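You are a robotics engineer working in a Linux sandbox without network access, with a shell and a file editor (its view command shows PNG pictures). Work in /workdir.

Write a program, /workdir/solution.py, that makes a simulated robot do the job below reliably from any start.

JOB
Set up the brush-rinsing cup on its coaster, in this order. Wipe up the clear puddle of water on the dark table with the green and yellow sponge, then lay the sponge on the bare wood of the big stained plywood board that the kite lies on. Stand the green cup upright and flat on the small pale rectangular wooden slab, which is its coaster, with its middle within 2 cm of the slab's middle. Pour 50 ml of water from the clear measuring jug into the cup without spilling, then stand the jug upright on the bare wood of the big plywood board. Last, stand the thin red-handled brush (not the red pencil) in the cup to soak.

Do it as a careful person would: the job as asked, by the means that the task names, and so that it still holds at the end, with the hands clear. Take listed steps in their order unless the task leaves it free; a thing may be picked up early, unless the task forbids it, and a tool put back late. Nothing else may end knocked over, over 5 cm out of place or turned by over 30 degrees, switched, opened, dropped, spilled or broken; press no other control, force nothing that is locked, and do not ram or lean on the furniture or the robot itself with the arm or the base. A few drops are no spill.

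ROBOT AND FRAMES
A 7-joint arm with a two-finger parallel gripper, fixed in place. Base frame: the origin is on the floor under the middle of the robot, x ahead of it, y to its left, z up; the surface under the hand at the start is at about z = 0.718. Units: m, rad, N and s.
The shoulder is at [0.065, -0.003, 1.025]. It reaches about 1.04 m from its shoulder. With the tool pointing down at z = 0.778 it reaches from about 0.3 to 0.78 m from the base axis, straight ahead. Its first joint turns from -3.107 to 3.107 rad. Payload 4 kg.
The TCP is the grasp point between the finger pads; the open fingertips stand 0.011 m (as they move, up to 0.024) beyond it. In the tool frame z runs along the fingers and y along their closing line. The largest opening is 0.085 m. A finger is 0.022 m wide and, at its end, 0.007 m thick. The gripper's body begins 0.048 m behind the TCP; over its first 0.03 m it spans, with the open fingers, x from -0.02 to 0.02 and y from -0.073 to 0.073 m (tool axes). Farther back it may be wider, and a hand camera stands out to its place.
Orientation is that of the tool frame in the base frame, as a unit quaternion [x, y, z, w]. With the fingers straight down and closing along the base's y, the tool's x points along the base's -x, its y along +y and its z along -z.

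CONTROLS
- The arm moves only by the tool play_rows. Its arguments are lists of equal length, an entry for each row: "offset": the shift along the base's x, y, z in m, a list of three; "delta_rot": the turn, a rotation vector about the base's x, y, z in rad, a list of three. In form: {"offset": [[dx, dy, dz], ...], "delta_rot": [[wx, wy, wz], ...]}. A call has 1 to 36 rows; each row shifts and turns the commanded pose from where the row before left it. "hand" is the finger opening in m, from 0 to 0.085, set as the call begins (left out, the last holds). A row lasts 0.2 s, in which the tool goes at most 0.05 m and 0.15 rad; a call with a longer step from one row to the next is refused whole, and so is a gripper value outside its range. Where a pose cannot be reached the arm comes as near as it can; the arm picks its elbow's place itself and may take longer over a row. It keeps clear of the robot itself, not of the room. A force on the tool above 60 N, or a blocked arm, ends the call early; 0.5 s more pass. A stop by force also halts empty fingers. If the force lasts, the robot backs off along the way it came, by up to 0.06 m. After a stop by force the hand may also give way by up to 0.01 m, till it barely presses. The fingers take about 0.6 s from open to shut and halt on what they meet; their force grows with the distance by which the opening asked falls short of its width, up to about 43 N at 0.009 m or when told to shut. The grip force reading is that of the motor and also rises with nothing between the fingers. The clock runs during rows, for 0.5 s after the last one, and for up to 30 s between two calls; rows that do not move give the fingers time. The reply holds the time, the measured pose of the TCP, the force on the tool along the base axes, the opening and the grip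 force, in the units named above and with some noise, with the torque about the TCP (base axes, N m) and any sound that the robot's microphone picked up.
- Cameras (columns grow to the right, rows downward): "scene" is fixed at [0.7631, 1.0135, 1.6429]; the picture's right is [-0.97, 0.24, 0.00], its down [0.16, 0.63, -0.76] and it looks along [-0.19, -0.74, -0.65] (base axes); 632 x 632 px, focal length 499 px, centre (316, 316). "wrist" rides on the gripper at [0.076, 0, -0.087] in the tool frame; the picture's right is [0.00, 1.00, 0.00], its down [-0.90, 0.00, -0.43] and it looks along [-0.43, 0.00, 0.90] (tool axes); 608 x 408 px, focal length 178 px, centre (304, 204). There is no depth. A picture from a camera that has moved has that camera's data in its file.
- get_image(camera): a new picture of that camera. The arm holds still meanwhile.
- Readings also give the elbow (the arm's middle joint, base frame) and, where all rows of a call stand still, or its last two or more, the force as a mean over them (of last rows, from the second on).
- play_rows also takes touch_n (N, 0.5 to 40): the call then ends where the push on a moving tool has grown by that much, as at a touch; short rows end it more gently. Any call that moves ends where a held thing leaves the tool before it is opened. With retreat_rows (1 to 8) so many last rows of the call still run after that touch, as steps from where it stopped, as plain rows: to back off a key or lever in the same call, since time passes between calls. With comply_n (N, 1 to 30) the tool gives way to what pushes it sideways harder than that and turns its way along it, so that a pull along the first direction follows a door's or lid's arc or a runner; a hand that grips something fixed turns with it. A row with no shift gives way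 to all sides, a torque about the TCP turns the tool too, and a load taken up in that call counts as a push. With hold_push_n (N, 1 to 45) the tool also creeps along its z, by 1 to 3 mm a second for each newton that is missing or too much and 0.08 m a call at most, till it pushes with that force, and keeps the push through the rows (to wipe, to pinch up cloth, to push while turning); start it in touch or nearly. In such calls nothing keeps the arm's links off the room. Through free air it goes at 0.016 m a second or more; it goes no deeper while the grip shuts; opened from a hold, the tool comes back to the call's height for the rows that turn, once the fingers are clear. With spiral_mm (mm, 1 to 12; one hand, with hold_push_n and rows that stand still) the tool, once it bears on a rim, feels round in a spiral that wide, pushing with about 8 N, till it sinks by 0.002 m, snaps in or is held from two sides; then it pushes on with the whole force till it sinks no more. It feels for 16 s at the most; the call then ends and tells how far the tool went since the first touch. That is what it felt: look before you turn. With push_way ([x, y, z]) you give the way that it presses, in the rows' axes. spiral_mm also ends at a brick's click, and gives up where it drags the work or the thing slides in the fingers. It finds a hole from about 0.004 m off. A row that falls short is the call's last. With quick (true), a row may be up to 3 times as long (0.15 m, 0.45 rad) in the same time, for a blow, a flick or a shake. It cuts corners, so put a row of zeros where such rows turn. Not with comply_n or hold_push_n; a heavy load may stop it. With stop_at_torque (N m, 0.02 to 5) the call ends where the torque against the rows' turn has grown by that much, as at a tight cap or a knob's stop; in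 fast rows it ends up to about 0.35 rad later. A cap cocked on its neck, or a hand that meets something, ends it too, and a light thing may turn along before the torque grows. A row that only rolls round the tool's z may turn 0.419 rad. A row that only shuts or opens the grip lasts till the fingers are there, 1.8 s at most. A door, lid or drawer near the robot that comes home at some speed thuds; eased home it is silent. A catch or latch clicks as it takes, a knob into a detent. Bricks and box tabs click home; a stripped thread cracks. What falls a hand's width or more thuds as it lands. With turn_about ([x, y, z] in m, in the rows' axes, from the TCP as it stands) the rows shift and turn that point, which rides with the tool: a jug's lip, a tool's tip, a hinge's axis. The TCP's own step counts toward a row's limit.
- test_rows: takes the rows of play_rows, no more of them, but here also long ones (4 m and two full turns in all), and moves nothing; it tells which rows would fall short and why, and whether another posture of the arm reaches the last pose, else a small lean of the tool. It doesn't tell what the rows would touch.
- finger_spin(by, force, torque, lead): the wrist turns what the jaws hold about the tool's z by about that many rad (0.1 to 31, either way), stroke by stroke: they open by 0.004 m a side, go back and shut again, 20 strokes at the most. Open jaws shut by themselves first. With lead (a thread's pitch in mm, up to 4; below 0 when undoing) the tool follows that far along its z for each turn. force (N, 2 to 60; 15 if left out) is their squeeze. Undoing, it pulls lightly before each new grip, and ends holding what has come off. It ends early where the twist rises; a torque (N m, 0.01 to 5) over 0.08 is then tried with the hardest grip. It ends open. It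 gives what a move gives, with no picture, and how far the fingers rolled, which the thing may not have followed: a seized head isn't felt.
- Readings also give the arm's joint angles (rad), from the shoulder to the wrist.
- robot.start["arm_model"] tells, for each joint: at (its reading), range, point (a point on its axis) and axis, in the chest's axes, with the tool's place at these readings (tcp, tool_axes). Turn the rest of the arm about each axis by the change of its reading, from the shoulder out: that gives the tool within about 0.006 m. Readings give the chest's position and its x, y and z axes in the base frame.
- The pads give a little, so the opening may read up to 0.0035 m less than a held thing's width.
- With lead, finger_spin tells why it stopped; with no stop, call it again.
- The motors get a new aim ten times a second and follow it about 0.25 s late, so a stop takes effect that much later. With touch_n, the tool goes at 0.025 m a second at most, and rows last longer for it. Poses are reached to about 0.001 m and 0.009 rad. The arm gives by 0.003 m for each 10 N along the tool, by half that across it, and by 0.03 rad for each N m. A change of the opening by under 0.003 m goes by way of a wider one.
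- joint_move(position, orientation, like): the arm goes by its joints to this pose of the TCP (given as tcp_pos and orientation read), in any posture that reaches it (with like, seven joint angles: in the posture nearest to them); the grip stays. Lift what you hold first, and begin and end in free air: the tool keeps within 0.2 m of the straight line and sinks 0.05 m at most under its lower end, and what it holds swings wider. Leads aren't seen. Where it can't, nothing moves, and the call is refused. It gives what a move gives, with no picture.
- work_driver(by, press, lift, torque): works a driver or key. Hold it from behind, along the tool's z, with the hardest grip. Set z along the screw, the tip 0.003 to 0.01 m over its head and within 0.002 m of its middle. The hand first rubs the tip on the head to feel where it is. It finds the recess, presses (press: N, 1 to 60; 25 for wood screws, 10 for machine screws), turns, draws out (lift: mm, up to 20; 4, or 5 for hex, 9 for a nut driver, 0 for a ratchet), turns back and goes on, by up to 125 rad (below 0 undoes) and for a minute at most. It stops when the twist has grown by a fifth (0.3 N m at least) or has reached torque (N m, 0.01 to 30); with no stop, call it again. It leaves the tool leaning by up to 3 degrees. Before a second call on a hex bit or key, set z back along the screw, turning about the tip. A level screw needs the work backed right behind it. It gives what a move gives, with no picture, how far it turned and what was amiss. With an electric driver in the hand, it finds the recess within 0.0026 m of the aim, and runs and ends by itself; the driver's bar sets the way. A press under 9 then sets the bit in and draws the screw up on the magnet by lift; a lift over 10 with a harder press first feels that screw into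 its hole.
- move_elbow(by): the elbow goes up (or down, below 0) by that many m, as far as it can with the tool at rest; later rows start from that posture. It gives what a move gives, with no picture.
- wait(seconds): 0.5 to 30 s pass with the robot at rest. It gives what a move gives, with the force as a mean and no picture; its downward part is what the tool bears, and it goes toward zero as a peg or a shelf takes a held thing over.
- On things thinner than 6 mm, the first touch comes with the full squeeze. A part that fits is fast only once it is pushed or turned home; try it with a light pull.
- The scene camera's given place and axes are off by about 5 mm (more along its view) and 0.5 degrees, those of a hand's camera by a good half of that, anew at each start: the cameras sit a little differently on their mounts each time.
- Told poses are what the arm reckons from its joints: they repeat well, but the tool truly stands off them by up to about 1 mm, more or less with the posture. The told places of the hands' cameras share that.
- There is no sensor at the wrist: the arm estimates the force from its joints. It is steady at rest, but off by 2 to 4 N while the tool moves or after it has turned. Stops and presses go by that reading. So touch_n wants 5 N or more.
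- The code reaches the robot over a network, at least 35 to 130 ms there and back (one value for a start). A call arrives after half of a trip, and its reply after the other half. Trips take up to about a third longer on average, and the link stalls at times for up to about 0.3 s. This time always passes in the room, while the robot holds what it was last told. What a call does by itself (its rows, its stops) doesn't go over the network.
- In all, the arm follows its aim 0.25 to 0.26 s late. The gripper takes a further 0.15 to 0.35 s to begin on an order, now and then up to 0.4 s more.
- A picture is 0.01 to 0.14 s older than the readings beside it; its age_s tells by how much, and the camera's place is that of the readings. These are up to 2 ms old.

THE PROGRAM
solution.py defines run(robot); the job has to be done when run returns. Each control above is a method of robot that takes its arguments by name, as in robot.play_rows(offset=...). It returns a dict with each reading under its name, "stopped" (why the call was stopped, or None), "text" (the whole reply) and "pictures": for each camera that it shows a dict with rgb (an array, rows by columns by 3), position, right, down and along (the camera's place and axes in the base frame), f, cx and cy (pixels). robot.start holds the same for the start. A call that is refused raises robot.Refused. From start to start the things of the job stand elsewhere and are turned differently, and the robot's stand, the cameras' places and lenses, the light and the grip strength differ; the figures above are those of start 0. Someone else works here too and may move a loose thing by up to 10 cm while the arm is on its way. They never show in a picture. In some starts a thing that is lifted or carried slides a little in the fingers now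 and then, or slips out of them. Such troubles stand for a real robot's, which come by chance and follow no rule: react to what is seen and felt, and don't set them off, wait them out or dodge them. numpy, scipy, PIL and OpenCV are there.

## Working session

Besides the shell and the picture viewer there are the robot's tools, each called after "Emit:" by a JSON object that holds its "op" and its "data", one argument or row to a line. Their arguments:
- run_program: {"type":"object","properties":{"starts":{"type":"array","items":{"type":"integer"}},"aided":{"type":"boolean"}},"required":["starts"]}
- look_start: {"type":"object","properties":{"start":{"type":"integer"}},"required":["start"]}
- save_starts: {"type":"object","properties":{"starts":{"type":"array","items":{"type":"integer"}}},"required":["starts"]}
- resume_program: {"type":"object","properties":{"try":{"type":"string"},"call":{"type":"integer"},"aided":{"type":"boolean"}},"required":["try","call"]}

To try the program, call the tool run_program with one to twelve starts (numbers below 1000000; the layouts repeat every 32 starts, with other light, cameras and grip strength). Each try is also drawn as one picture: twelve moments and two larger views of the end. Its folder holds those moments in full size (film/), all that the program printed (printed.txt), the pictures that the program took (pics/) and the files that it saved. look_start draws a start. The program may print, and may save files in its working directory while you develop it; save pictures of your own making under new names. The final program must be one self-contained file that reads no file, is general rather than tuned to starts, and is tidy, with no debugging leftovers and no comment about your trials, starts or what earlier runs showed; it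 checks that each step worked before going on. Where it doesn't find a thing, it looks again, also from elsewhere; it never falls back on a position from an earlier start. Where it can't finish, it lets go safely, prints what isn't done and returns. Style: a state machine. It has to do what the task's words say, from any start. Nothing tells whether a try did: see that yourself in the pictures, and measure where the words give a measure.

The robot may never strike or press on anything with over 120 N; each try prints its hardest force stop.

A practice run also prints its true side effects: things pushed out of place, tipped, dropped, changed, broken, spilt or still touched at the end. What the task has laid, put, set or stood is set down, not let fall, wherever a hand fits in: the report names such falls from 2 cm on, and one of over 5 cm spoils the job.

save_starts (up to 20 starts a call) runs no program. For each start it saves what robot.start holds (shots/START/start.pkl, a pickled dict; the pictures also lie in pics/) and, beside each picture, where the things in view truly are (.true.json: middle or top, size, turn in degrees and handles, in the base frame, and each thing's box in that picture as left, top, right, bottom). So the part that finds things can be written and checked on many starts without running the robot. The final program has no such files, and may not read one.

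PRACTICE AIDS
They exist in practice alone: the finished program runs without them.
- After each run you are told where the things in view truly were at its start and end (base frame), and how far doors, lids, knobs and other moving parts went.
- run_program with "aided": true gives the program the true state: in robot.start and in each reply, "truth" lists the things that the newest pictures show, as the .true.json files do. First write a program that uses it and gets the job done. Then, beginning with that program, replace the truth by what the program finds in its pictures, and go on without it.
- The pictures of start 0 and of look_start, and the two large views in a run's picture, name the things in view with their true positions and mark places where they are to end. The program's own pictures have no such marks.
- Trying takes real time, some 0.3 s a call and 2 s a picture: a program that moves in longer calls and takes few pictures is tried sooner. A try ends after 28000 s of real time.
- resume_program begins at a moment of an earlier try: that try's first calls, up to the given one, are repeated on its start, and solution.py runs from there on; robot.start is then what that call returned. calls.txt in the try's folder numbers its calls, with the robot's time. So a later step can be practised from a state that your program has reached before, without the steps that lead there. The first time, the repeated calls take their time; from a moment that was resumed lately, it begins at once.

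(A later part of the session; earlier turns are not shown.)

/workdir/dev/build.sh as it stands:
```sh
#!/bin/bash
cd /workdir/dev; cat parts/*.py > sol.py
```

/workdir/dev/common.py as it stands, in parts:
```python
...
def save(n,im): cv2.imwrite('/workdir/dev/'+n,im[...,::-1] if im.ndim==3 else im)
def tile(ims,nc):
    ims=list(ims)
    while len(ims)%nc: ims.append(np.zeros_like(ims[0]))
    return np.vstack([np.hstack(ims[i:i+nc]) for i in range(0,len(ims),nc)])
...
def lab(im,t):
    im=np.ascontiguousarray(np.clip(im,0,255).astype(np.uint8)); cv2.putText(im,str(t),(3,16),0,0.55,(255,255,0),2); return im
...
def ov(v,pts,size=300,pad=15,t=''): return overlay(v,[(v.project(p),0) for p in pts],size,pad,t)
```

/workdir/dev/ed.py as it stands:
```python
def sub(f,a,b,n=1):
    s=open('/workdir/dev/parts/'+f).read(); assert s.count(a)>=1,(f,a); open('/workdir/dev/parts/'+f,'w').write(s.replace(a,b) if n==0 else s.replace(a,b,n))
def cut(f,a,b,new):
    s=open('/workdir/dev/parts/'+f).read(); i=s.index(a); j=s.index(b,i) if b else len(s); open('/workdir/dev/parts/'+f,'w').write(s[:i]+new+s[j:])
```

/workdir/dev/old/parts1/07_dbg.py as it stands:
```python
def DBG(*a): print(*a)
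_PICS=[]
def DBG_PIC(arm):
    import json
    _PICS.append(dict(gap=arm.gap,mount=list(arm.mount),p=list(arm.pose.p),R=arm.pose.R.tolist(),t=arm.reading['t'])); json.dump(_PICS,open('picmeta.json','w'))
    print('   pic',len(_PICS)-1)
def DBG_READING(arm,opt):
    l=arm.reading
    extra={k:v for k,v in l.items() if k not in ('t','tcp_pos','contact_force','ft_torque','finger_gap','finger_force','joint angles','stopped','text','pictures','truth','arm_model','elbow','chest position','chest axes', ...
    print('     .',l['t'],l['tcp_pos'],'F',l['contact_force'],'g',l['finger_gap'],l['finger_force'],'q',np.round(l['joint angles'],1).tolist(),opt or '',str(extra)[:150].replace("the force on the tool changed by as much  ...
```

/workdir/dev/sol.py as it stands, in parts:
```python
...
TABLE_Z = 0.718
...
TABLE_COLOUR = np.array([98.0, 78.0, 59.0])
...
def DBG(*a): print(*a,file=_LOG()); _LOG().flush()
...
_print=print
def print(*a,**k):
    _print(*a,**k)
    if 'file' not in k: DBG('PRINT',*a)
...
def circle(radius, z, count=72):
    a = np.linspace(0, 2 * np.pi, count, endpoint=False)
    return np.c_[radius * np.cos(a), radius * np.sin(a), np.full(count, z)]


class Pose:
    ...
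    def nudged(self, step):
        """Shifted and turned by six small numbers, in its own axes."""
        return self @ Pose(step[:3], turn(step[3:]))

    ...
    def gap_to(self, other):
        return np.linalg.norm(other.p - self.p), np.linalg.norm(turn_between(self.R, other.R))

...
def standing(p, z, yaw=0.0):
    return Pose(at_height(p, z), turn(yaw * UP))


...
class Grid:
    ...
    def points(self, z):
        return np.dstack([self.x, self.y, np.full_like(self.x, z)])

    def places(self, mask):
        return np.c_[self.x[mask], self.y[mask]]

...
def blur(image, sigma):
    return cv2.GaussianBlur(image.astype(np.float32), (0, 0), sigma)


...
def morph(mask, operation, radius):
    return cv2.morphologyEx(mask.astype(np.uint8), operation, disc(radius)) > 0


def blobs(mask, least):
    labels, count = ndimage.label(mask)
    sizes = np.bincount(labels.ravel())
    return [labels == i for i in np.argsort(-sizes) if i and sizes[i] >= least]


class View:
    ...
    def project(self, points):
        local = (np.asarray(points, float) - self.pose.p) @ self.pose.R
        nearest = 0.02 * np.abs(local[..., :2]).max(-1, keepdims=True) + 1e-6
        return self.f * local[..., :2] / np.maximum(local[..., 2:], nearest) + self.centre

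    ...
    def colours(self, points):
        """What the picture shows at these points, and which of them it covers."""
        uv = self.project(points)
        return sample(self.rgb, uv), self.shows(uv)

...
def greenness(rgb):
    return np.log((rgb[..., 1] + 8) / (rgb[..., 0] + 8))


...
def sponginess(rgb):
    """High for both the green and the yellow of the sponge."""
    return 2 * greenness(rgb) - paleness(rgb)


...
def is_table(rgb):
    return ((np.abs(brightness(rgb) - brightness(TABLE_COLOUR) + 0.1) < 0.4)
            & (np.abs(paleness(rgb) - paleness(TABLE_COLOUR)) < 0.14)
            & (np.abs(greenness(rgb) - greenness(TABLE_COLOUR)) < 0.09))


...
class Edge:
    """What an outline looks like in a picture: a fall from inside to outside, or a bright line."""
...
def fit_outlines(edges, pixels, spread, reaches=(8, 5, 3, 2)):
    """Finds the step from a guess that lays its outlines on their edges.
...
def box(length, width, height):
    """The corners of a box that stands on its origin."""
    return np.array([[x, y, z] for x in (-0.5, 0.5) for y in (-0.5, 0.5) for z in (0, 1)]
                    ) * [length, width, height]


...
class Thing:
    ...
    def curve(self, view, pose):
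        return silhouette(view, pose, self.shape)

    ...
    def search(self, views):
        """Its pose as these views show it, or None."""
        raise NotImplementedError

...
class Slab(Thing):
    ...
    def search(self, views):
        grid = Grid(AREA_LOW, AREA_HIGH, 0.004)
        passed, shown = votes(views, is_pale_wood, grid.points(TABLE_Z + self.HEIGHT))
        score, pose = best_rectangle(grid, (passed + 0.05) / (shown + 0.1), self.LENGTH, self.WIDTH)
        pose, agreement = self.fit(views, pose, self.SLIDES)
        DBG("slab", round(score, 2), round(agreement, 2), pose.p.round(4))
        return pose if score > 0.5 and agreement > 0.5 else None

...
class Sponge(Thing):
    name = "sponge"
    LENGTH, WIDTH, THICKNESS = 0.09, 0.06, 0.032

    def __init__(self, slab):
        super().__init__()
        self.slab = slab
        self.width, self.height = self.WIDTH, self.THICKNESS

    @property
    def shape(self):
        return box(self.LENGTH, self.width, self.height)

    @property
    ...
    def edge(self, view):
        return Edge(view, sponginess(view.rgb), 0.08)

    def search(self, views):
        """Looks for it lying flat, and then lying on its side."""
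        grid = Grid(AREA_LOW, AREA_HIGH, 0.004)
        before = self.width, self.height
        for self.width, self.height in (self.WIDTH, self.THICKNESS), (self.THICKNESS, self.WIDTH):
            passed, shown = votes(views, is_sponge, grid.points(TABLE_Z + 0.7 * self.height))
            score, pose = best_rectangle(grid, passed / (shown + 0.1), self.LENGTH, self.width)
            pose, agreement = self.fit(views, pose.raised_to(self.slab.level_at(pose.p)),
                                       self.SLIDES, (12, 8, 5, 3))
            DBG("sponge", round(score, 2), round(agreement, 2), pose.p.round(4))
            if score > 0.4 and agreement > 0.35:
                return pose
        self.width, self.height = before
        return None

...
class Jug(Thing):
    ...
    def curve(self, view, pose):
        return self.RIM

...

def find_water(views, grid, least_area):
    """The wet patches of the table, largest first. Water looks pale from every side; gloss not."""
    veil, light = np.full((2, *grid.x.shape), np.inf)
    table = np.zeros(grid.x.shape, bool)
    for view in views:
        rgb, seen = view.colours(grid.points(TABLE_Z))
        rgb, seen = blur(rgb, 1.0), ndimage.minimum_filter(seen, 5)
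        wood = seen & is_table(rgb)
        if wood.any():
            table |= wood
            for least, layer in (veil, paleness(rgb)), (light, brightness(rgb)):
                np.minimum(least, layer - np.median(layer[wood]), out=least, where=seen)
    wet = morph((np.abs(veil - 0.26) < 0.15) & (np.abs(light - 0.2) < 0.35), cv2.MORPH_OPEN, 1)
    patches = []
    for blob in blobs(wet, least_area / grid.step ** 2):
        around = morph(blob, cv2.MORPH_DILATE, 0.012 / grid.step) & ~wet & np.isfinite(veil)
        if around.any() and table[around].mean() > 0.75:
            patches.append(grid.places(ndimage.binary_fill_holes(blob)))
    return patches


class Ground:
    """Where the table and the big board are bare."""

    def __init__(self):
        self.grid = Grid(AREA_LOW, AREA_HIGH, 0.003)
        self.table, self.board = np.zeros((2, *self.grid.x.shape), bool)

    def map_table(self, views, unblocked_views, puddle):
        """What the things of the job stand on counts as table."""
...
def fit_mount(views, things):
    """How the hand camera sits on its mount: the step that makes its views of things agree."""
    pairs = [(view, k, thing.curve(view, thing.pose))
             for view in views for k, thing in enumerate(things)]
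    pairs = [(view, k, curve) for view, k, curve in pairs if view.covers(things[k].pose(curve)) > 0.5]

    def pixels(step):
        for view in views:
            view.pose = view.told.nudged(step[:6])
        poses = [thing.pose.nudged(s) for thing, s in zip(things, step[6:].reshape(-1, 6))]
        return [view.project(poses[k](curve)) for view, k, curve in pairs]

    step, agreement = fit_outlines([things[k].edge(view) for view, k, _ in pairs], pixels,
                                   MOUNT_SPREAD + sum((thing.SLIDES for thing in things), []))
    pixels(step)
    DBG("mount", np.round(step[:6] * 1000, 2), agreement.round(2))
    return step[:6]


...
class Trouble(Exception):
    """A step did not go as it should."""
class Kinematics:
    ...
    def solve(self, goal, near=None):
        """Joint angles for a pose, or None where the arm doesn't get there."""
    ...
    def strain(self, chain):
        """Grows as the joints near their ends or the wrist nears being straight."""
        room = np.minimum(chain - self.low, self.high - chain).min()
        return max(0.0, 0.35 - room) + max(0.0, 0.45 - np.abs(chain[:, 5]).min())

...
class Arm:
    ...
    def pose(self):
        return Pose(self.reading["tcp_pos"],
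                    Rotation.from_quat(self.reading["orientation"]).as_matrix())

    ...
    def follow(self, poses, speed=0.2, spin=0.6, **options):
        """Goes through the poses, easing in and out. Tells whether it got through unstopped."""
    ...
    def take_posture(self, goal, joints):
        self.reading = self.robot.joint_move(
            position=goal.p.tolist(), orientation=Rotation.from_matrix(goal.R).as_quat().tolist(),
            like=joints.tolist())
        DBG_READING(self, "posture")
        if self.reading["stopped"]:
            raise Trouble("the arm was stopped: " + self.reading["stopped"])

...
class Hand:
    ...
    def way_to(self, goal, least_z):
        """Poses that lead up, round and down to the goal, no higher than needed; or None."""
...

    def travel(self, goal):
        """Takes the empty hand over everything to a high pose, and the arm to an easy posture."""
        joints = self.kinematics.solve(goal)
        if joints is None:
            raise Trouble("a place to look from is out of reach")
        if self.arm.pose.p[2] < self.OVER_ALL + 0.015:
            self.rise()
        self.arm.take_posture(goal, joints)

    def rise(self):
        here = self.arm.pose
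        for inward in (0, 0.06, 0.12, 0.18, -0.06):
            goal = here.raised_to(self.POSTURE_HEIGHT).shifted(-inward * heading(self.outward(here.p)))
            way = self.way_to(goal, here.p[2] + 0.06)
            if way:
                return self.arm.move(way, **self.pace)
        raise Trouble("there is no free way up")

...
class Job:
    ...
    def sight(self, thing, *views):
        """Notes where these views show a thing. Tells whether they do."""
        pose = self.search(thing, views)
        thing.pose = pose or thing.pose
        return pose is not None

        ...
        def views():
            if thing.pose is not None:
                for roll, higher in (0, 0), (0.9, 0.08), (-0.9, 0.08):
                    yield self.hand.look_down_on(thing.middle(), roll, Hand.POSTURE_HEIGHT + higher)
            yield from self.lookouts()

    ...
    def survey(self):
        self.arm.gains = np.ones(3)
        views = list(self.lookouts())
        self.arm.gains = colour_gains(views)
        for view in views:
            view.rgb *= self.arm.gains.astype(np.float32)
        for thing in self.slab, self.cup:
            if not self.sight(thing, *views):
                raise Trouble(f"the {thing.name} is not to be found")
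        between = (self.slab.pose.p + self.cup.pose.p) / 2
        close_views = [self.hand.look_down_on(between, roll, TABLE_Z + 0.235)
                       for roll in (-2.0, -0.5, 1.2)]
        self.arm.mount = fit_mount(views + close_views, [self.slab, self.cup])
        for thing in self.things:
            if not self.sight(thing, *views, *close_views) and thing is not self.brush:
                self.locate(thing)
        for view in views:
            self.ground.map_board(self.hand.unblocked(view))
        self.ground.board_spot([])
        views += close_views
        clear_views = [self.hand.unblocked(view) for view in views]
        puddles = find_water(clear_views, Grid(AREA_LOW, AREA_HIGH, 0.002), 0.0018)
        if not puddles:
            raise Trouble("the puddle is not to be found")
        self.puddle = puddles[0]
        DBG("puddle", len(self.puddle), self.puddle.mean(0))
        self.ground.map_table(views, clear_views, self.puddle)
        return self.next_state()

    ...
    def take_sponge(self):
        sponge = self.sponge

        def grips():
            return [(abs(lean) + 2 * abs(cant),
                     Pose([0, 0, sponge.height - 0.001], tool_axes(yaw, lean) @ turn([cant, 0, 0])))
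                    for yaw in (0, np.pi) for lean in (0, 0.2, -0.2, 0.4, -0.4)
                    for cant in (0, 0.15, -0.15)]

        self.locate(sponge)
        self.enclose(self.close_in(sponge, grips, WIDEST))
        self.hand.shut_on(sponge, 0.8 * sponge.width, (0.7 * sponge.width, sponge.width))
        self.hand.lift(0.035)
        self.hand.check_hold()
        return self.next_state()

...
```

```bash
cd /workdir/runs/008_start3; ls; head -150 log.txt | cut -c1-200 | grep -v "^slab\|^cup \|^jug \|^sponge " | head -120; grep -n "^slab" log.txt | head -4
```

```text
calls.txt
film
film.png
log.txt
picmeta.json
pics
printed.txt
solution.py
== SURVEY 0.0
     . 1 8.5 [0.3602, 0.5003, 1.0379] F [-0.9, -0.1, -0.9] g 0.0852 0.1 q [1.1, 0.6, 0.1, 1.1, 0.1, 1.3, -0.7] posture 
   pic 0
     . 3 11.2 [0.3301, 0.22, 1.0387] F [-0.2, 2.4, -1.7] g 0.0852 0.0 q [0.9, 0.0, 0.1, 1.9, 0.1, 1.1, -0.8] posture 
   pic 1
     . 5 15.8 [0.3304, -0.1001, 1.0381] F [-1.5, 2.2, -1.5] g 0.0852 0.0 q [-0.4, -0.1, -0.0, 2.0, -0.1, 1.1, 0.5] posture 
   pic 2
     . 7 19.9 [0.5, 0.4005, 1.0379] F [-2.7, -1.8, -0.9] g 0.0852 0.1 q [0.8, 0.5, -0.0, 1.3, 0.1, 1.1, -0.2] posture 
   pic 3
     . 9 22.1 [0.57, 0.1197, 1.0383] F [0.2, 3.0, -2.6] g 0.0852 0.1 q [0.3, 0.3, 0.0, 1.5, 0.1, 1.0, -0.3] posture 
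   pic 4
PRINT Could not look the table over: the slab is not to be found
== RECOVER 22.1
     . 11 23.6 [0.57, 0.1198, 1.0382] F [0.5, 3.0, -2.9] g 0.0852 0.0 q [0.3, 0.3, 0.0, 1.5, 0.1, 1.0, -0.3] wait 
== SURVEY 23.6
     . 12 26.6 [0.3378, 0.5206, 1.0379] F [-0.4, 0.2, -1.6] g 0.0852 0.0 q [1.1, 0.6, 0.0, 1.1, 0.1, 1.3, -0.5] posture 
   pic 5
     . 14 29.3 [0.3076, 0.2397, 1.0383] F [-0.1, 1.0, -1.2] g 0.0852 0.1 q [0.9, 0.0, 0.0, 1.9, 0.1, 1.1, -0.6] posture 
   pic 6
PRINT Could not look the table over: it found no way there; nothing moved
== RECOVER 29.3
     . 16 30.6 [0.3077, 0.2401, 1.0381] F [-0.2, 0.9, -1.5] g 0.0852 0.0 q [0.9, 0.0, 0.0, 1.9, 0.1, 1.1, -0.6] wait 
== SURVEY 30.6
     . 17 33.1 [0.3622, 0.4703, 1.0371] F [-1.6, 0.5, -1.1] g 0.0852 0.1 q [1.1, 0.5, 0.0, 1.2, 0.1, 1.3, -0.9] posture 
   pic 7
     . 19 35.7 [0.3327, 0.1899, 1.0384] F [-0.9, 1.6, -0.5] g 0.0852 0.1 q [0.8, 0.0, 0.1, 1.9, 0.1, 1.2, -1.0] posture 
   pic 8
     . 21 40.3 [0.3325, -0.1304, 1.0376] F [-1.5, 1.0, -2.3] g 0.0852 0.0 q [-0.4, -0.1, 0.1, 2.0, -0.0, 1.1, 0.3] posture 
   pic 9
     . 23 44.5 [0.5027, 0.3708, 1.0381] F [-1.7, 0.1, -1.5] g 0.0852 0.0 q [0.8, 0.5, 0.0, 1.3, 0.1, 1.1, -0.4] posture 
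   pic 10
     . 25 46.7 [0.5726, 0.0893, 1.0376] F [-2.8, 2.6, -1.9] g 0.0852 0.0 q [0.3, 0.3, 0.1, 1.5, 0.1, 1.0, -0.5] posture 
   pic 11
     . 27 52.9 [0.3052, 0.3846, 0.9525] F [-0.6, 0.0, -0.1] g 0.0852 0.2 q [1.1, 0.5, 0.0, 1.6, 0.1, 1.2, -2.2] posture 
   pic 12
     . 29 58.2 [0.2578, 0.2795, 0.9537] F [-0.2, 0.6, -1.4] g 0.0852 0.1 q [1.0, 0.1, -0.0, 2.0, 0.1, 0.9, -0.7] posture 
   pic 13
     . 31 65.5 [0.3759, 0.231, 0.9532] F [-2.0, 2.9, -3.7] g 0.0852 0.1 q [0.5, 0.3, -0.1, 1.8, -0.1, 1.0, 1.5] posture 
   pic 14
mount [ 2.81 -2.98  6.72  6.9  -0.12  0.98] [0.67 0.86 1.   0.76 0.77 1.   0.62 0.59 0.58 0.69 1.   0.98 1.   0.94
 0.73]
brush 0.0 0.131 [ 0.4731 -0.1109  0.7215]
brush 0.85 0.131 [ 0.2664 -0.1181  0.7215]
puddle 8239 [0.15313509 0.46806093]
== TAKE_SPONGE 65.5
     . 33 72.9 [0.308, -0.0055, 0.9978] F [0.5, 1.7, -0.4] g 0.0852 0.0 q [0.1, -0.0, 0.1, 2.0, 0.0, 1.2, 0.0] posture 
   pic 15
easiest 0.41
     . 35 75.6 [0.3658, -0.0113, 0.823] F [-2.8, 2.2, 0.8] g 0.0852 0.1 q [0.0, 0.5, 0.2, 2.1, -0.2, 0.8, -0.1]  
   pic 16
easiest 0.41
     . 37 77.5 [0.368, -0.0132, 0.8179] F [-2.6, 2.9, 1.3] g 0.0852 0.1 q [-0.0, 0.6, 0.1, 1.9, -0.2, 1.0, -0.0]  
   pic 17
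easiest 0.4
     . 39 79.5 [0.3511, -0.0103, 0.7903] F [-0.2, 1.0, 0.6] g 0.0852 0.1 q [-0.0, 0.7, 0.1, 2.0, -0.2, 0.9, -0.0]  
     . 40 81.9 [0.3352, -0.0048, 0.7482] F [-2.1, 1.2, 1.4] g 0.0852 0.0 q [-0.0, 0.8, 0.1, 2.1, -0.2, 0.7, -0.0] {'touch_n': 8} 
     . 41 83.8 [0.3355, -0.0051, 0.7505] F [-2.6, 1.6, 5.0] g 0.0497 5.9 q [-0.0, 0.8, 0.1, 2.1, -0.2, 0.7, -0.0] {'hand': 0.048} 
     . 42 86.1 [0.3353, -0.0052, 0.7836] F [-2.2, 0.3, -1.3] g 0.0501 4.2 q [-0.0, 0.7, 0.1, 2.0, -0.2, 0.8, -0.0]  
   pic 18
== WIPE 86.1
     . 44 91.4 [0.1113, 0.353, 0.7858] F [-0.7, 1.2, 0.8] g 0.0501 4.5 q [0.9, 0.6, -0.2, 2.2, -0.6, 0.5, -0.9]  
   pic 19
     . 46 93.7 [0.1536, 0.4652, 0.8456] F [-3.9, -0.2, -0.3] g 0.0501 4.1 q [1.1, 0.7, -0.1, 1.7, -0.5, 0.9, -1.1]  
   pic 20
water [(35, [0.218, 0.586]), (32, [0.198, 0.391])]
strokes 1.44 -20 22 0.012
     . 48 108.1 [0.1507, 0.5526, 0.7755] F [-2.1, 1.0, -0.4] g 0.0501 4.0 q [1.2, 0.9, -0.1, 1.5, -0.5, 0.9, -1.2]  
     . 49 111.4 [0.1518, 0.553, 0.7395] F [-1.6, 0.1, 2.9] g 0.0491 5.0 q [1.1, 1.0, -0.1, 1.5, -0.5, 0.8, -1.2] {'touch_n': 6} 
PRINT Could not wipe up the puddle: nothing was felt under the hand
== RECOVER 111.4
     . 50 112.5 [0.1519, 0.553, 0.7396] F [-1.9, 0.2, 2.8] g 0.0491 4.4 q [1.1, 1.0, -0.1, 1.5, -0.5, 0.8, -1.2] wait 
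== PUT_BACK 112.5
     . 51 117.2 [0.3521, 0.3478, 0.9191] F [-0.1, 1.3, 1.1] g 0.0491 4.1 q [0.7, 0.6, 0.0, 1.5, -0.4, 1.3, -0.8]  
     . 52 121.8 [0.3356, -0.0053, 0.8203] F [-0.4, -1.5, 1.1] g 0.0491 4.2 q [0.0, 0.6, 0.2, 2.0, -0.2, 0.9, -0.0]  
   pic 21
     . 54 123.3 [0.3359, -0.0054, 0.8207] F [-0.6, -1.3, 0.8] g 0.0491 4.3 q [0.0, 0.6, 0.2, 2.0, -0.2, 0.9, -0.0]  
   pic 22
     . 56 128.3 [0.3355, -0.0045, 0.7515] F [1.3, 0.2, 1.9] g 0.0497 5.9 q [-0.0, 0.8, 0.2, 2.1, -0.3, 0.8, 0.0] {'touch_n': 6} {'stopped in row 22': "toucht"}
touch 0.001
     . 57 129.6 [0.3352, -0.0046, 0.7504] F [0.0, 0.0, -1.3] g 0.0796 0.0 q [-0.0, 0.8, 0.2, 2.1, -0.3, 0.8, 0.0] {'hand': 0.0797} 
     . 58 132.0 [0.3634, -0.0148, 0.8199] F [-0.2, 2.5, -2.4] g 0.0796 0.0 q [0.0, 0.6, 0.2, 1.9, -0.2, 1.0, -0.0]  
     . 59 134.2 [0.3631, -0.0149, 0.9982] F [1.1, 1.2, -1.5] g 0.0796 0.0 q [0.0, 0.3, 0.2, 1.7, -0.1, 1.5, -0.1]  
     . 60 136.4 [0.2914, 0.1559, 0.998] F [3.0, -2.7, -1.6] g 0.0796 0.2 q [0.4, -0.1, -0.1, 2.1, -0.0, 1.0, 0.0] posture 
   pic 23
PRINT The sponge is no longer where it was.
     . 62 139.0 [0.2703, 0.3248, 0.9978] F [3.1, -2.3, -2.8] g 0.0796 0.1 q [1.0, 0.2, -0.0, 1.8, 0.0, 1.0, -0.0] posture 
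   pic 24
== TAKE_SPONGE 139.0
     . 64 142.7 [0.3084, -0.007, 0.998] F [1.1, 4.3, -0.7] g 0.0796 0.1 q [0.2, -0.0, 0.2, 2.0, -0.0, 1.2, 0.0] posture 
   pic 25
easiest 0.41
     . 66 144.5 [0.3086, -0.0067, 0.9978] F [0.6, 3.7, -0.2] g 0.0852 0.0 q [0.2, -0.0, 0.2, 2.0, 0.0, 1.2, 0.0] {'hand': 0.085} 
     . 67 146.7 [0.3659, -0.0116, 0.8225] F [1.1, 0.0, -0.2] g 0.0852 0.1 q [0.1, 0.5, 0.2, 2.1, -0.2, 0.8, -0.0]  
   pic 26
easiest 0.41
     . 69 148.6 [0.3677, -0.0141, 0.8184] F [0.4, 1.3, 0.7] g 0.0852 0.1 q [0.0, 0.6, 0.2, 1.9, -0.2, 1.0, -0.0]  
   pic 27
     . 71 151.1 [0.3671, -0.0133, 0.9982] F [2.7, 2.0, -0.9] g 0.0852 0.2 q [0.0, 0.3, 0.2, 1.7, -0.1, 1.5, -0.1]  
     . 72 152.6 [0.3459, -0.0047, 0.9985] F [3.2, -0.4, -1.9] g 0.0852 0.1 q [-0.0, 0.2, -0.0, 1.8, 0.0, 1.4, 0.0] posture 
   pic 28
easiest 0.41
     . 74 155.3 [0.372, -0.0192, 0.8172] F [1.6, -0.3, 1.3] g 0.0852 0.0 q [-0.1, 0.6, 0.1, 1.9, -0.1, 1.0, -0.1]  
   pic 29
easiest 0.4
     . 76 157.0 [0.3609, -0.015, 0.8183] F [2.4, 1.5, 0.3] g 0.0852 0.2 q [-0.1, 0.6, 0.1, 1.9, -0.1, 1.0, -0.1]  
   pic 30
easiest 0.4
     . 78 158.8 [0.3505, -0.0107, 0.7907] F [2.3, -0.2, -0.8] g 0.0852 0.1 q [-0.1, 0.7, 0.1, 2.0, -0.1, 0.9, -0.1]  
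     . 79 161.4 [0.3334, -0.0053, 0.7483] F [-0.5, 1.2, 1.2] g 0.0852 0.1 q [-0.1, 0.8, 0.0, 2.1, -0.2, 0.7, -0.1] {'touch_n': 8} 
     . 80 163.3 [0.3338, -0.0062, 0.7501] F [-1.3, 1.2, 3.7] g 0.0497 5.7 q [-0.1, 0.8, 0.0, 2.1, -0.2, 0.7, -0.1] {'hand': 0.048} 
     . 81 165.1 [0.3336, -0.0064, 0.7833] F [-1.0, -0.2, -1.0] g 0.0491 4.3 q [-0.1, 0.7, 0.0, 2.0, -0.1, 0.8, -0.1]  
   pic 31
== WIPE 165.1
     . 83 170.3 [0.1135, 0.3521, 0.785] F [-1.6, 2.1, 1.7] g 0.0491 4.1 q [0.9, 0.7, -0.3, 2.2, -0.6, 0.5, -0.9]  
   pic 32
     . 85 172.8 [0.1533, 0.466, 0.8453] F [-1.6, 1.1, 1.0] g 0.0491 4.7 q [1.0, 0.7, -0.1, 1.7, -0.4, 0.9, -1.2]  
12:slab 0.73 0.5 [0.3618 0.2073 0.718 ]
35:slab 0.73 0.52 [0.3618 0.2107 0.718 ]
45:slab 0.87 1.0 [0.3667 0.2056 0.718 ]
55:slab 0.83 0.78 [0.3668 0.2048 0.718 ]
```

```bash
cd /workdir/dev; cat > t.py <<'E'
from common import *
import sol
from sol import *
sol.DBG=lambda *a:sol._print(*a); print=sol._print
V=views(8); ims=[]
for i in (7,13,14):
    r=blur(V[i].rgb,1); ims+=[lab(V[i].rgb,i)]+[cv2.applyColorMap(np.clip(x*255,0,255).astype(np.uint8),cv2.COLORMAP_JET)[...,::-1] for x in ((greenness(r)+.35)/.4,(sponginess(r)+.15)/.4)]
sp=Sponge(Slab()); row=[]
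for i in (15,16,17,27):
    P=sp.search([V[i]]); P=P or standing([.35,-.009],TABLE_Z,-.34); row.append(ov(V[i],[P(sp.curve(V[i],P))],456))
save('a.png',np.vstack([tile(ims,3),np.hstack(row)]))
E
python t.py
```

```text
sponge 0.66 0.51 [ 0.3518 -0.0064  0.718 ]
sponge 0.62 0.43 [ 0.3399 -0.0032  0.718 ]
sponge 0.6 0.36 [ 0.335  -0.0047  0.718 ]
sponge 0.6 0.34 [ 0.335  -0.0058  0.718 ]
sponge 0.55 0.23 [ 0.37   -0.0077  0.718 ]
```

View /workdir/dev/a.png

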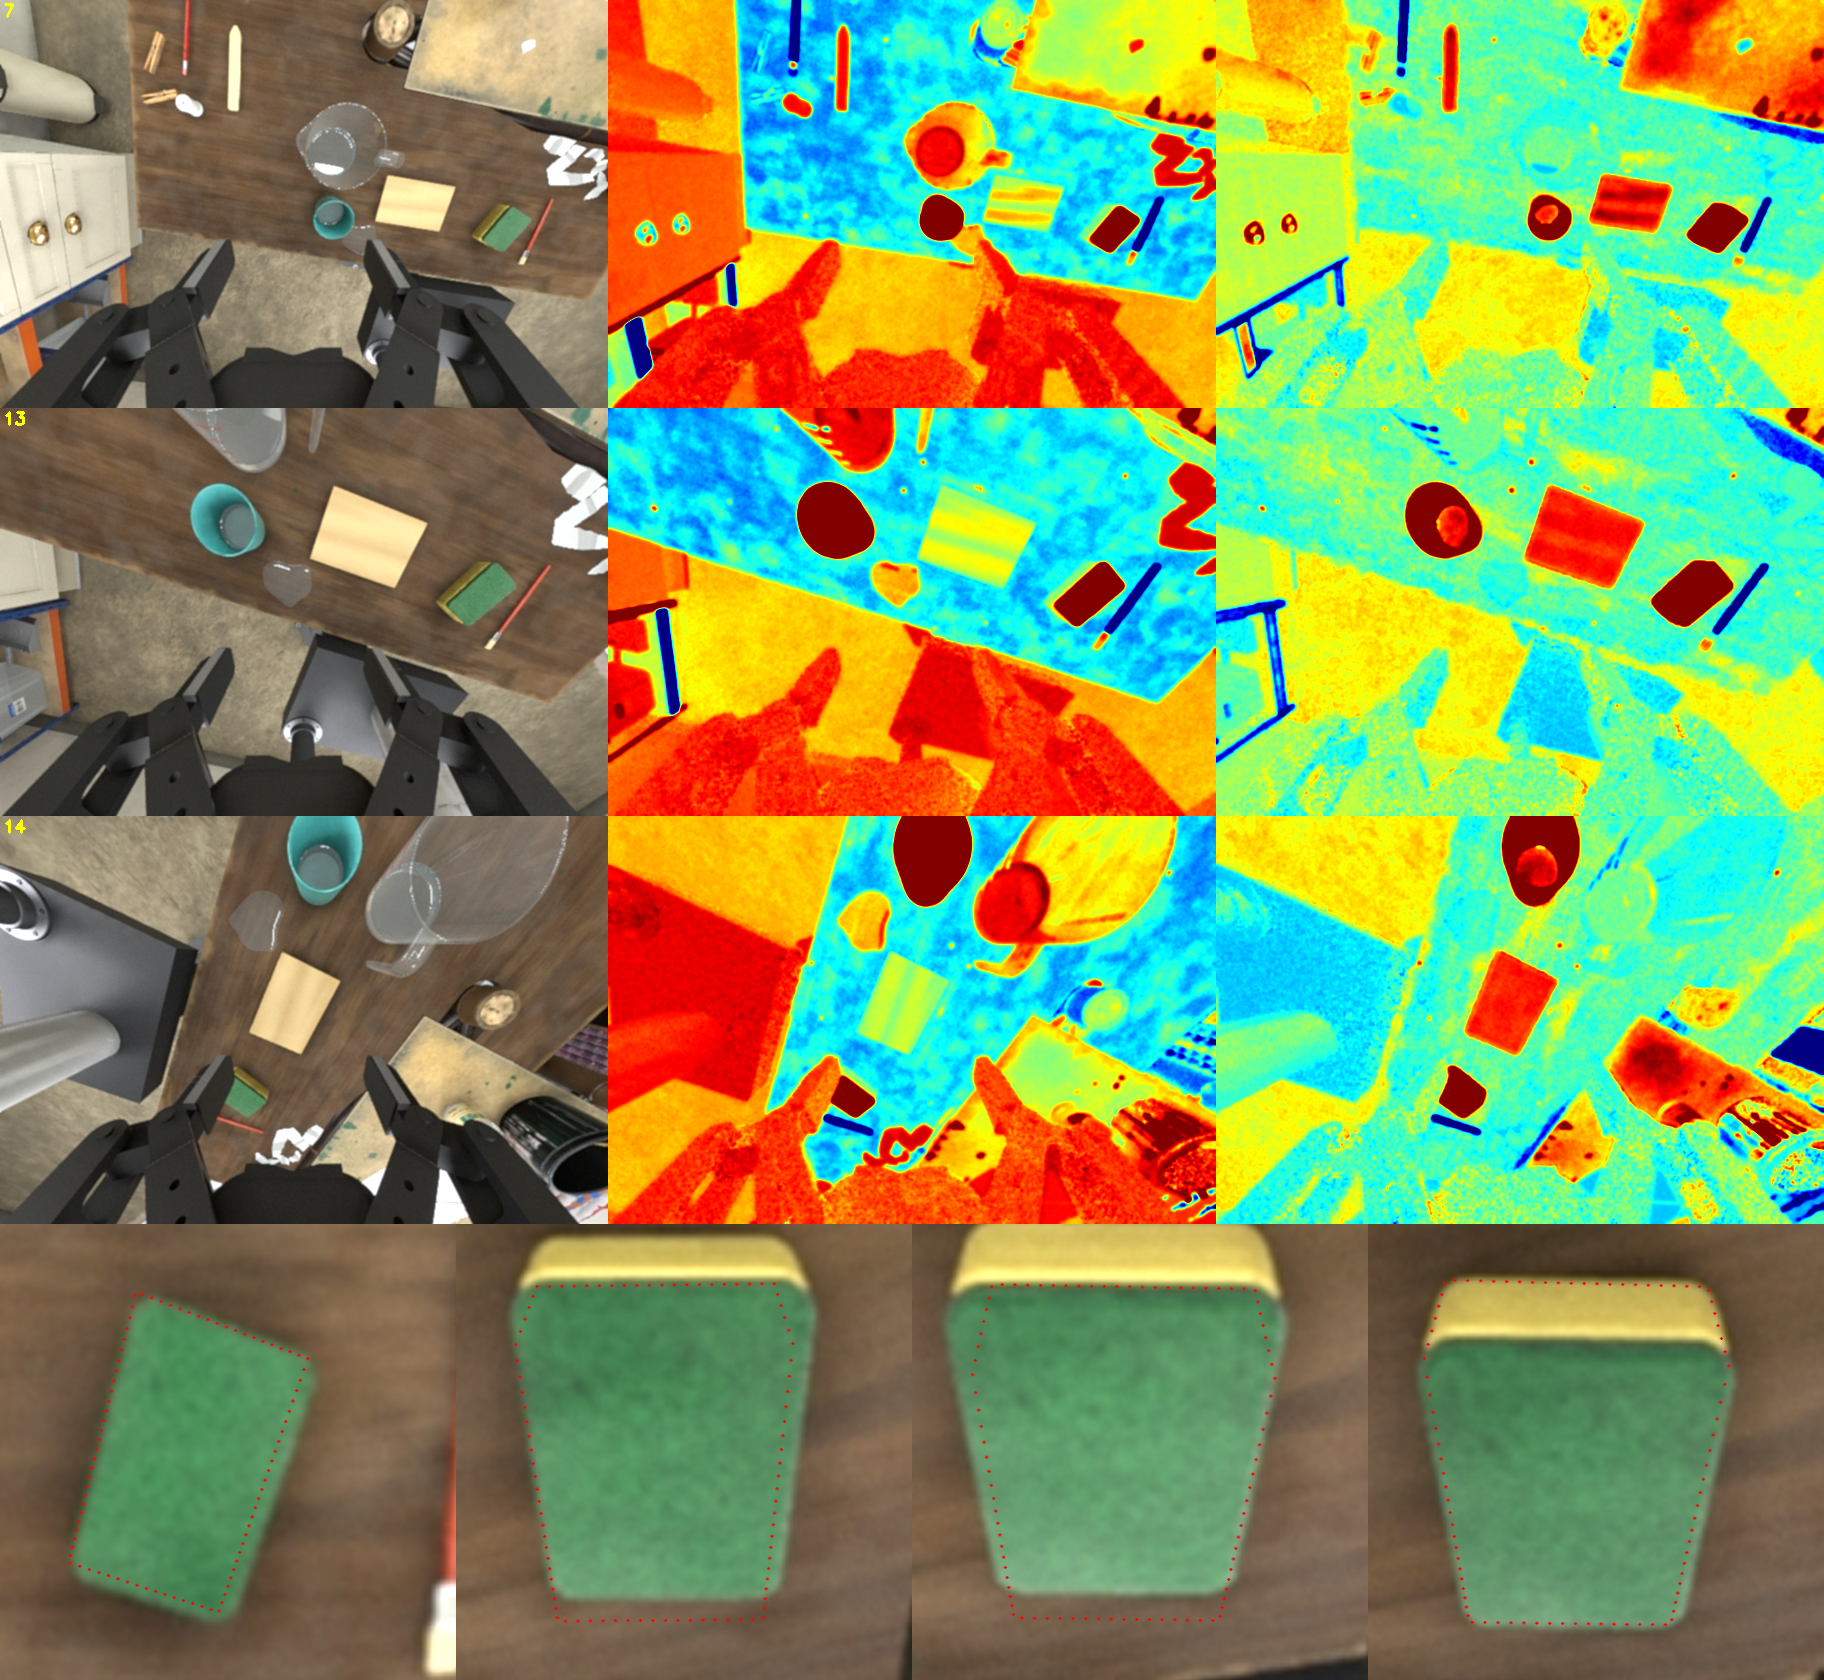

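```bash
cd /workdir/dev; sed -i 's/^def print(\*a,\*\*k):/def _print2(*a,**k):/' parts/07_dbg.py; cat >> parts/07_dbg.py <<'E'
if __name__!='sol': print=_print2
else: DBG=print
E
sh build.sh; cat > t.py <<'E'
from common import *
from sol import *
V=views(8); idx=[13,15,16,17,25,26,27]
def shape(L,W,H,r): return np.vstack([circle(r,0,24)+c for c in box(L-2*r,W-2*r,H)])
P=standing([.35,-.009],TABLE_Z,-.34); x0=np.array([.095,.065,.032,.008])
E=[Edge(V[i],np.clip(sponginess(V[i].rgb),.2,.6),0.05) for i in idx[:4]]
def px(s):
    Q=P.nudged([s[0],s[1],0,0,0,s[2]]); out=[]
    for e in E:
        uv=e.view.project(Q(shape(*(x0+s[3:])))); n=circle(1,0,60)[:,:2]; c=uv.mean(0)
        from scipy.spatial import ConvexHull
        q=ConvexHull(uv-c).equations; d=n@q[:,:2].T; out.append(c+n*np.where(d>1e-9,-q[:,2]/np.maximum(d,1e-9),1e9).min(1)[:,None])
    return out
s,a=fit_outlines(E,px,[.01,.01,.1,.01,.01,.01,.003]); print(s[:3],x0+s[3:],a)
E
python t.py
```

```text
[-0.00165508  0.00035367  0.00346085] [0.09759853 0.06529691 0.02910647 0.01008112] [0.9        0.96666667 0.93333333 0.9       ]
```

```bash
cd /workdir/dev; python - <<'E'
from ed import *
T='30_things.py'; H='50_hand.py'; J='60_job.py'; C='20_camera.py'
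sub(T,'LENGTH, WIDTH, THICKNESS = 0.09, 0.06, 0.032','LENGTH, WIDTH, THICKNESS = 0.097, 0.065, 0.03')
sub(T,'''        return box(self.LENGTH, self.width, self.height)
''','''        core = box(self.LENGTH - 0.02, self.width - 0.02, self.height)
        return np.vstack([corner + circle(0.01, 0, 16) for corner in core])
''')
sub(T,'Edge(view, sponginess(view.rgb), 0.08)','Edge(view, np.clip(sponginess(view.rgb), 0.2, 0.6), 0.04)')
sub(T,'score > 0.4 and agreement > 0.35','score > 0.4 and agreement > 0.4')
sub(T,'''sum((thing.SLIDES for thing in things), []))''','''sum((thing.SLIDES for thing in things), []),
                                   (12, 8, 5, 3, 2))''')
sub(C,'greenness(TABLE_COLOUR)) < 0.09','greenness(TABLE_COLOUR) + 0.01) < 0.075')
cut(T,'def find_water','class Ground','''def find_water(views, grid, least_area):
    """The wet patches of the table, largest first. Water looks pale from every side; gloss not."""
    veil, light, tint = np.full((3, *grid.x.shape), np.inf)
    table = 0
    for view in views:
        rgb, seen = view.colours(grid.points(TABLE_Z))
        rgb, seen = blur(rgb, 1.0), ndimage.minimum_filter(seen, 5)
        wood = seen & is_table(rgb)
        table = table + 2.0 * wood - seen
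        if wood.any():
            for least, measure in (veil, paleness), (light, brightness), (tint, sponginess):
                layer = measure(rgb)
                np.minimum(least, layer - np.median(layer[wood]), out=least, where=seen)
    wet = (np.abs(veil - 0.28) < 0.16) & (np.abs(light - 0.2) < 0.35) & (tint < 0.04)
    wet = morph(wet, cv2.MORPH_OPEN, 1)
    patches = []
    for blob in blobs(wet, least_area / grid.step ** 2):
        around = morph(blob, cv2.MORPH_DILATE, 0.012 / grid.step) & ~wet & np.isfinite(veil)
        if around.any() and np.mean(table[around] >= 0) > 0.7:
            patches.append(grid.places(ndimage.binary_fill_holes(blob)))
    return patches


''')
cut(H,'    def travel','    def rise','''    def travel(self, goal):
        """Takes the empty hand over everything to a high pose, and the arm to an easy posture."""
        joints = self.kinematics.solve(goal)
        if joints is None:
            raise Trouble("a place above the table is out of reach")
        way = self.way_to(goal, self.OVER_ALL)
        if way:
            self.arm.follow(way, **self.pace)
        if np.abs(self.arm.joints - joints).max() > 0.35 or self.arm.pose.gap_to(goal)[0] > 0.01:
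            if self.arm.pose.p[2] < self.OVER_ALL + 0.015:
                self.rise()
            self.arm.take_posture(goal, joints)

''')
sub('40_arm.py','max(0.0, 0.35 - room)','max(0.0, 0.2 - room)')
sub(J,'''            if not self.sight(thing, *views):
                raise''','''            if not any(self.sight(thing, view) for view in views):
                raise''')
sub(J,'sponge.height - 0.001','sponge.height + 0.001')
sub(J,'0.8 * sponge.width, (0.7 * sponge.width','0.74 * sponge.width, (0.65 * sponge.width')
E
cat > lg.sh <<'E'
#!/bin/sh
# lg.sh run start : short log
grep -v "^slab [0-9]\|^cup [0-9]\|^jug [0-9]\|^sponge [0-9]\|^brush [0-9]\|^     \.\|^easiest" /workdir/runs/$(printf %03d $1)_start$2/log.txt | tr '\n' ';' | sed 's/;== /\n/g; s/  */ /g; s/np.float64//g' | cut -c1-${3:-1500}; echo
E
chmod +x lg.sh; sh build.sh; cp sol.py ../solution.py
```

```text
(no output)
```

Emit:
{"op": "run_program", "data": {
  "starts": [3]
}}

```text
start 3: the program ran to its end; ended at 759 s after 396 calls; force stops 0; side effects: none; picture: runs/009_start3/film.png
truly, at the start (base frame, m): sponge middle [0.35, -0.009, 0.734]; plywood work board top [0.91, -0.03, 0.72], turned -90.0 degrees; rinse cup middle [0.32, 0.4, 0.761], turned -90.0 degrees; dye sample board middle [0.368, 0.205, 0.722], turned -179.0 degrees; measuring jug middle [0.448, 0.407, 0.79], turned -90.0 degrees; glue brush middle [0.35, -0.116, 0.721], turned -178.0 degrees
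truly, at the end (base frame, m): sponge middle [0.7, 0.178, 0.736]; plywood work board top [0.91, -0.03, 0.72], turned -90.0 degrees; rinse cup middle [0.368, 0.206, 0.77], turned -91.0 degrees; dye sample board middle [0.368, 0.205, 0.722], turned -179.0 degrees; measuring jug middle [0.442, 0.412, 0.79], turned -92.0 degrees; glue brush middle [0.35, -0.116, 0.721], turned -178.0 degrees; paper offcut middle [0.522, -0.103, 0.719], its own corners [[0.5, -0.073, 0.718], [0.469, -0.096, 0.718], [0.558, -0.136, 0.718], [0.555, -0.103, 0.718]], 100% lying open; paper offcut middle [0.552, -0.07, 0.719], its own corners [[0.532, -0.057, 0.723], [0.535, -0.094, 0.719], [0.567, -0.105, 0.718], [0.568, -0.046, 0.718]], 100% lying open; paper offcut middle [0.49, -0.137, 0.72], its own corners [[0.468, -0.098, 0.718], [0.478, -0.15, 0.722], [0.507, -0.18, 0.718], [0.499, -0.076, 0.718]], 100% lying open
Could not pour 50 ml into the cup: the cup is not where it was
Could not pour 50 ml into the cup: the cup is not where it was
Could not pour 50 ml into the cup: the cup is not where it was
Could not pour 50 ml into the cup: the cup is not where it was
Could not pour 50 ml into the cup: the cup is not where it was
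Could not pour 50 ml into the cup: the cup is not where it was
Could not pour 50 ml into the cup: the cup is not where it was
Could not pour 50 ml into the cup: the cup is not where it was
Could not pour 50 ml into the cup: the cup is not where it was
Not done: pour 50 ml into the cup; stand the jug on the board; stand the brush in the cup
```

```bash
cd /workdir/dev; ./lg.sh 9 3 | head -40
```

```text
== SURVEY 0.0; pic 0; pic 1; pic 2; pic 3; pic 4; pic 5; pic 6; pic 7;mount [ 2.73 -3.32 6.87 5.64 -0.3 0.86] [0.48 0.66 0.98 1. 0.78 1. 0.57 0.47 0.67 0.72 1. 0.98 1. 0.96; 0.67];puddle 1420 [0.25750282 0.30769577]
TAKE_SPONGE 39.4; pic 8; pic 9; pic 10
WIPE 57.1; pic 11; pic 12;water [(5447, [0.258, 0.308])];strokes 1.42 0 7 0.0112;touch 0.001
WIPE 84.4; pic 13; pic 14;water []
LAY_SPONGE 88.6; pic 15;touch 0.0012; pic 16
TAKE_CUP 111.0; pic 17; pic 18; pic 19; pic 20; pic 21; pic 22
STAND_CUP 134.3; pic 23;slab unmoved 0.0 0.0;touch 0.0002; pic 24;cup off centre 0.00023117893180641202
TAKE_JUG 147.0; pic 25; pic 26; pic 27;jug in hand 0.96 [ 0.0018 -0.0002 0.0011] [ 0.1 -9.97 -0.24]
POUR 162.3;pouring 100.0 -1; pic 28;jug in hand 0.94 [0.0006 0.0001 0.0006] [ 0.14 -4.74 -0.07]; pic 29;jug in hand 0.86 [-0.0001 0.0002 -0.0006] [ 0.1 -0.91 0.19]; pic 30;jug in hand 0.78 [-0.001 -0.0005 0.0024] [-0.17 0.66 -0.02];cup off centre 0.0006519156370969731;level [[0.8828, 0.0237], [0.9572, 0.0237], [0.9628, 0.0237]];CONTENT 65.8 missing 50.0 after None; pic 31;jug in hand 0.87 [ 0.0014 0.0001 -0.0029] [ 0.03 -0.9 0.15];cup under the lip 0.83 [-0.0003 -0.0013 0. ]; pic 32;jug in hand 0.81 [-0.0008 -0.0003 0.0021] [-0.15 0.61 0.03];cup off centre 0.0006346957063578163;level [[0.8805, 0.0241], [0.9592, 0.0241], [0.9607, 0.0241]];CONTENT 67.0 missing 48.8 after 68.0; pic 33;jug in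 hand 0.9 [ 0.001 0.0001 -0.0021] [ 0. -0.69 0.02];cup under the lip 0.83 [-0.0006 -0.0011 0. ]; pic 34;jug in hand 0.79 [-0.0011 -0.0003 0.0025] [-0.14 0.75 -0.04];cup off centre 0.0007895945654437;level [[0.9181, 0.0278], [0.9212, 0.0279], [0.9983, 0.0278]];CONTENT 79.6 missing 36.2 after 70.14; pic 35;jug in hand 0.88 [ 0.0011 -0.0001 -0.0025] [-0.04 -0.75 0.18];cup under the lip 0.78 [-0.0004 -0.0016 0. ]; pic 36;jug in hand 0.85 [-0.0008 0.0001 0.0019] [-0.03 0.61 -0.15];cup off centre 0.0007201553624910984;level [[0.9164, 0.0356], [0.9235, 0.0356], [0.9963, 0.0356]];CONTENT 106.5 missing 9.3 after 72.29; pic 37;jug in hand 0.87 [ 0.0008 -0.0001 -0.0019] [-0.01 -0.58 0.11];cup under the lip 0.83 [-0.0002 -0.0013 0. ]; pic 38;jug in hand 0.78 [-0.0012 -0. 0.0028] [-0.03 0.85 -0.16];PRINT 
RECOVER 277.8
PUT_BACK 279.1; pic 39;jug in hand 0.83 [ 0.0013 0.0002 -0.002 ] [ 0.15 -1.06 -0.04]; pic 40;jug in hand 0.84 [-0.0001 0.0002 0.0002] [ 0.06 0.06 -0.13];touch 0.0001; pic 41; pic 42
TAKE_JUG 305.6; pic 43; pic 44; pic 45;jug in hand 0.94 [ 0.0004 0.0008 -0.0006] [ 0.08 -1.07 -0.32]
POUR 319.3;pouring 90.0 -1; pic 46;jug in hand 0.94 [ 0.0004 -0. 0.0002] [ 0.43 -3.22 -0.25]; pic 47;jug in hand 0.93 [-0.0005 0.0001 0.0007] [ 0.16 -0.31 -0.07]; pic 48;jug in hand 0.88 [-0. 0.0002 -0.0002] [-0.03 -0.04 -0.14];PRINT Could not pour 50 ml into the cup: the cup is not where it was
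RECOVER 332.3
PUT_BACK 333.5; pic 49;jug in hand 0.95 [ 0.0007 -0.0002 -0.0006] [ 0.04 -1.54 0.04]; pic 50;jug in hand 0.95 [ 0.0001 -0.0001 0.0001] [-0.03 -0.68 0.02];touch 0.0014; pic 51; pic 52
TAKE_JUG 357.0; pic 53; pic 54; pic 55;jug in hand 0.93 [0.001 0.0016 0. ] [ 0.7 -2.44 -0.32]
POUR 371.0;pouring 90.0 -1; pic 56;jug in hand 0.97 [ 0.0004 0.0004 -0. ] [ 0.01 -2.16 -0.25]; pic 57;jug in hand 0.94 [-0.0006 -0.0001 0.0009] [ 0.06 -0.02 0.07]; pic 58;jug in hand 0.88 [-0. 0.0002 -0.0001] [ 0.05 -0.06 0.04];PRINT Could not pour 50 ml into the cup: the cup is not where it was
RECOVER 384.3
PUT_BACK 385.6; pic 59;jug in hand 0.97 [ 0.0007 -0.0003 -0.0006] [-0.14 -1.14 -0.07]; pic 60;jug in hand 0.97 [ 0.0002 -0.0002 -0.0003] [-0.12 -0.61 0.06];touch 0.0018; pic 61; pic 62
TAKE_JUG 409.2; pic 63; pic 64; pic 65;jug in hand 0.95 [0.0009 0.0015 0.0001] [ 0.58 -3.53 -0.43]
POUR 423.7;pouring 90.0 -1; pic 66;jug in hand 0.95 [0.0002 0.0002 0.0003] [ 0.25 -2.04 -0.15]; pic 67;jug in hand 0.91 [-0.0004 -0.0001 0.0005] [ 0.03 -0.17 0. ]; pic 68;jug in hand 0.87 [-0.0002 0.0004 -0.0002] [ 0.18 -0.02 -0.05];PRINT Could not pour 50 ml into the cup: the cup is not where it was
RECOVER 436.7
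PUT_BACK 438.0; pic 69;jug in hand 0.96 [ 0.0009 -0.0003 -0.0007] [-0.07 -1.25 0.01]; pic 70;jug in hand 0.94 [ 0.0001 0.0001 -0.0001] [ 0.06 -0.43 -0.03];touch 0.0013; pic 71; pic 72
TAKE_JUG 461.8; pic 73; pic 74; pic 75;jug in hand 0.95 [ 0.0007 0.0009 -0. ] [ 0.26 -1.32 -0.34]
POUR 476.4;pouring 90.0 -1; pic 76;jug in hand 0.98 [0.0003 0.0007 0.0002] [ 0.14 -2.78 -0.25]; pic 77;jug in hand 0.92 [-0.0005 -0. 0.0006] [ 0.04 -0.1 -0.04]; pic 78;jug in hand 0.83 [-0.0001 0.0003 0.0003] [0.06 0.09 0.05];PRINT Could not pour 50 ml into the cup: the cup is not where it was
RECOVER 489.5
PUT_BACK 490.8; pic 79;jug in hand 0.98 [ 0.0006 0. -0.0009] [ 0.04 -1.32 -0.18]; pic 80;jug in hand 0.96 [ 0.0003 0. -0.0002] [ 0.01 -0.67 0.05];touch 0.003;touch 0.0014; pic 81; pic 82
TAKE_JUG 516.8; pic 83; pic 84; pic 85;jug in hand 0.93 [0.0014 0.0018 0.0009] [ 0.4 -7.74 -0.97]
POUR 530.9;pouring 90.0 -1; pic 86;jug in hand 0.96 [0.0001 0. 0. ] [ 0.16 -0.33 0.2 ]; pic 87;jug in hand 0.91 [-0.0007 -0.0001 0.0008] [-0.06 0.25 -0.13]; pic 88;jug in hand 0.82 [ 0.0001 0.0005 -0.0002] [ 0.27 -0.1 0.05];PRINT Could not pour 50 ml into the cup: the cup is not where it was
RECOVER 544.2
PUT_BACK 545.5; pic 89;jug in hand 0.95 [ 0.0007 0.0001 -0.0008] [-0.09 -0.99 -0.33]; pic 90;jug in hand 0.94 [ 0.0001 -0. -0.0001] [-0.04 -0.18 0.01];touch 0.0011; pic 91; pic 92
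TAKE_JUG 572.6; pic 93
TURN_JUG 575.3; pic 94;touch 0.0004
TAKE_JUG 595.0; pic 95; pic 96; pic 97;jug in hand 0.92 [0.0012 0.002 0.0004] [ 0.39 -6.43 -0.62]
POUR 609.3;pouring 100.0 -1; pic 98;jug in hand 0.91 [0.0003 0. 0.0001] [-0.08 -1.11 -0.17]; pic 99;jug in hand 0.89 [-0.0007 -0.0005 0.0009] [-0.06 0.08 0.26]; pic 100;jug in hand 0.88 [-0.0003 0.0004 0.0005] [0.16 0.18 0.05];PRINT Could not pour 50 ml into the cup: the cup is not where it was
RECOVER 622.2
PUT_BACK 623.5; pic 101;jug in hand 0.91 [ 0.001 -0.0001 -0.0014] [ 0.03 -1.34 -0.03]; pic 102;jug in hand 0.93 [ 0.0001 -0. -0.0001] [-0.04 -0.33 -0.04];touch 0.0012; pic 103; pic 104
TAKE_JUG 647.4; pic 105; pic 106; pic 107;jug in hand 0.96 [ 0.0005 0.0018 -0.0003] [ 0.53 -2.85 -0.74]
POUR 662.2;pouring 90.0 -1; pic 108;jug in hand 0.98 [ 0.0004 0.0003 -0.0001] [ 0.17 -1.87 -0.15]; pic 109;jug in hand 0.93 [-0.0006 -0.0003 0.0009] [-0.14 0.14 0.01]; pic 110;jug in hand 0.86 [ 0. 0.0007 -0. ] [ 0.41 -0.07 0.01];PRINT Could not pour 50 ml into the cup: the cup is not where it was
RECOVER 675.5
```

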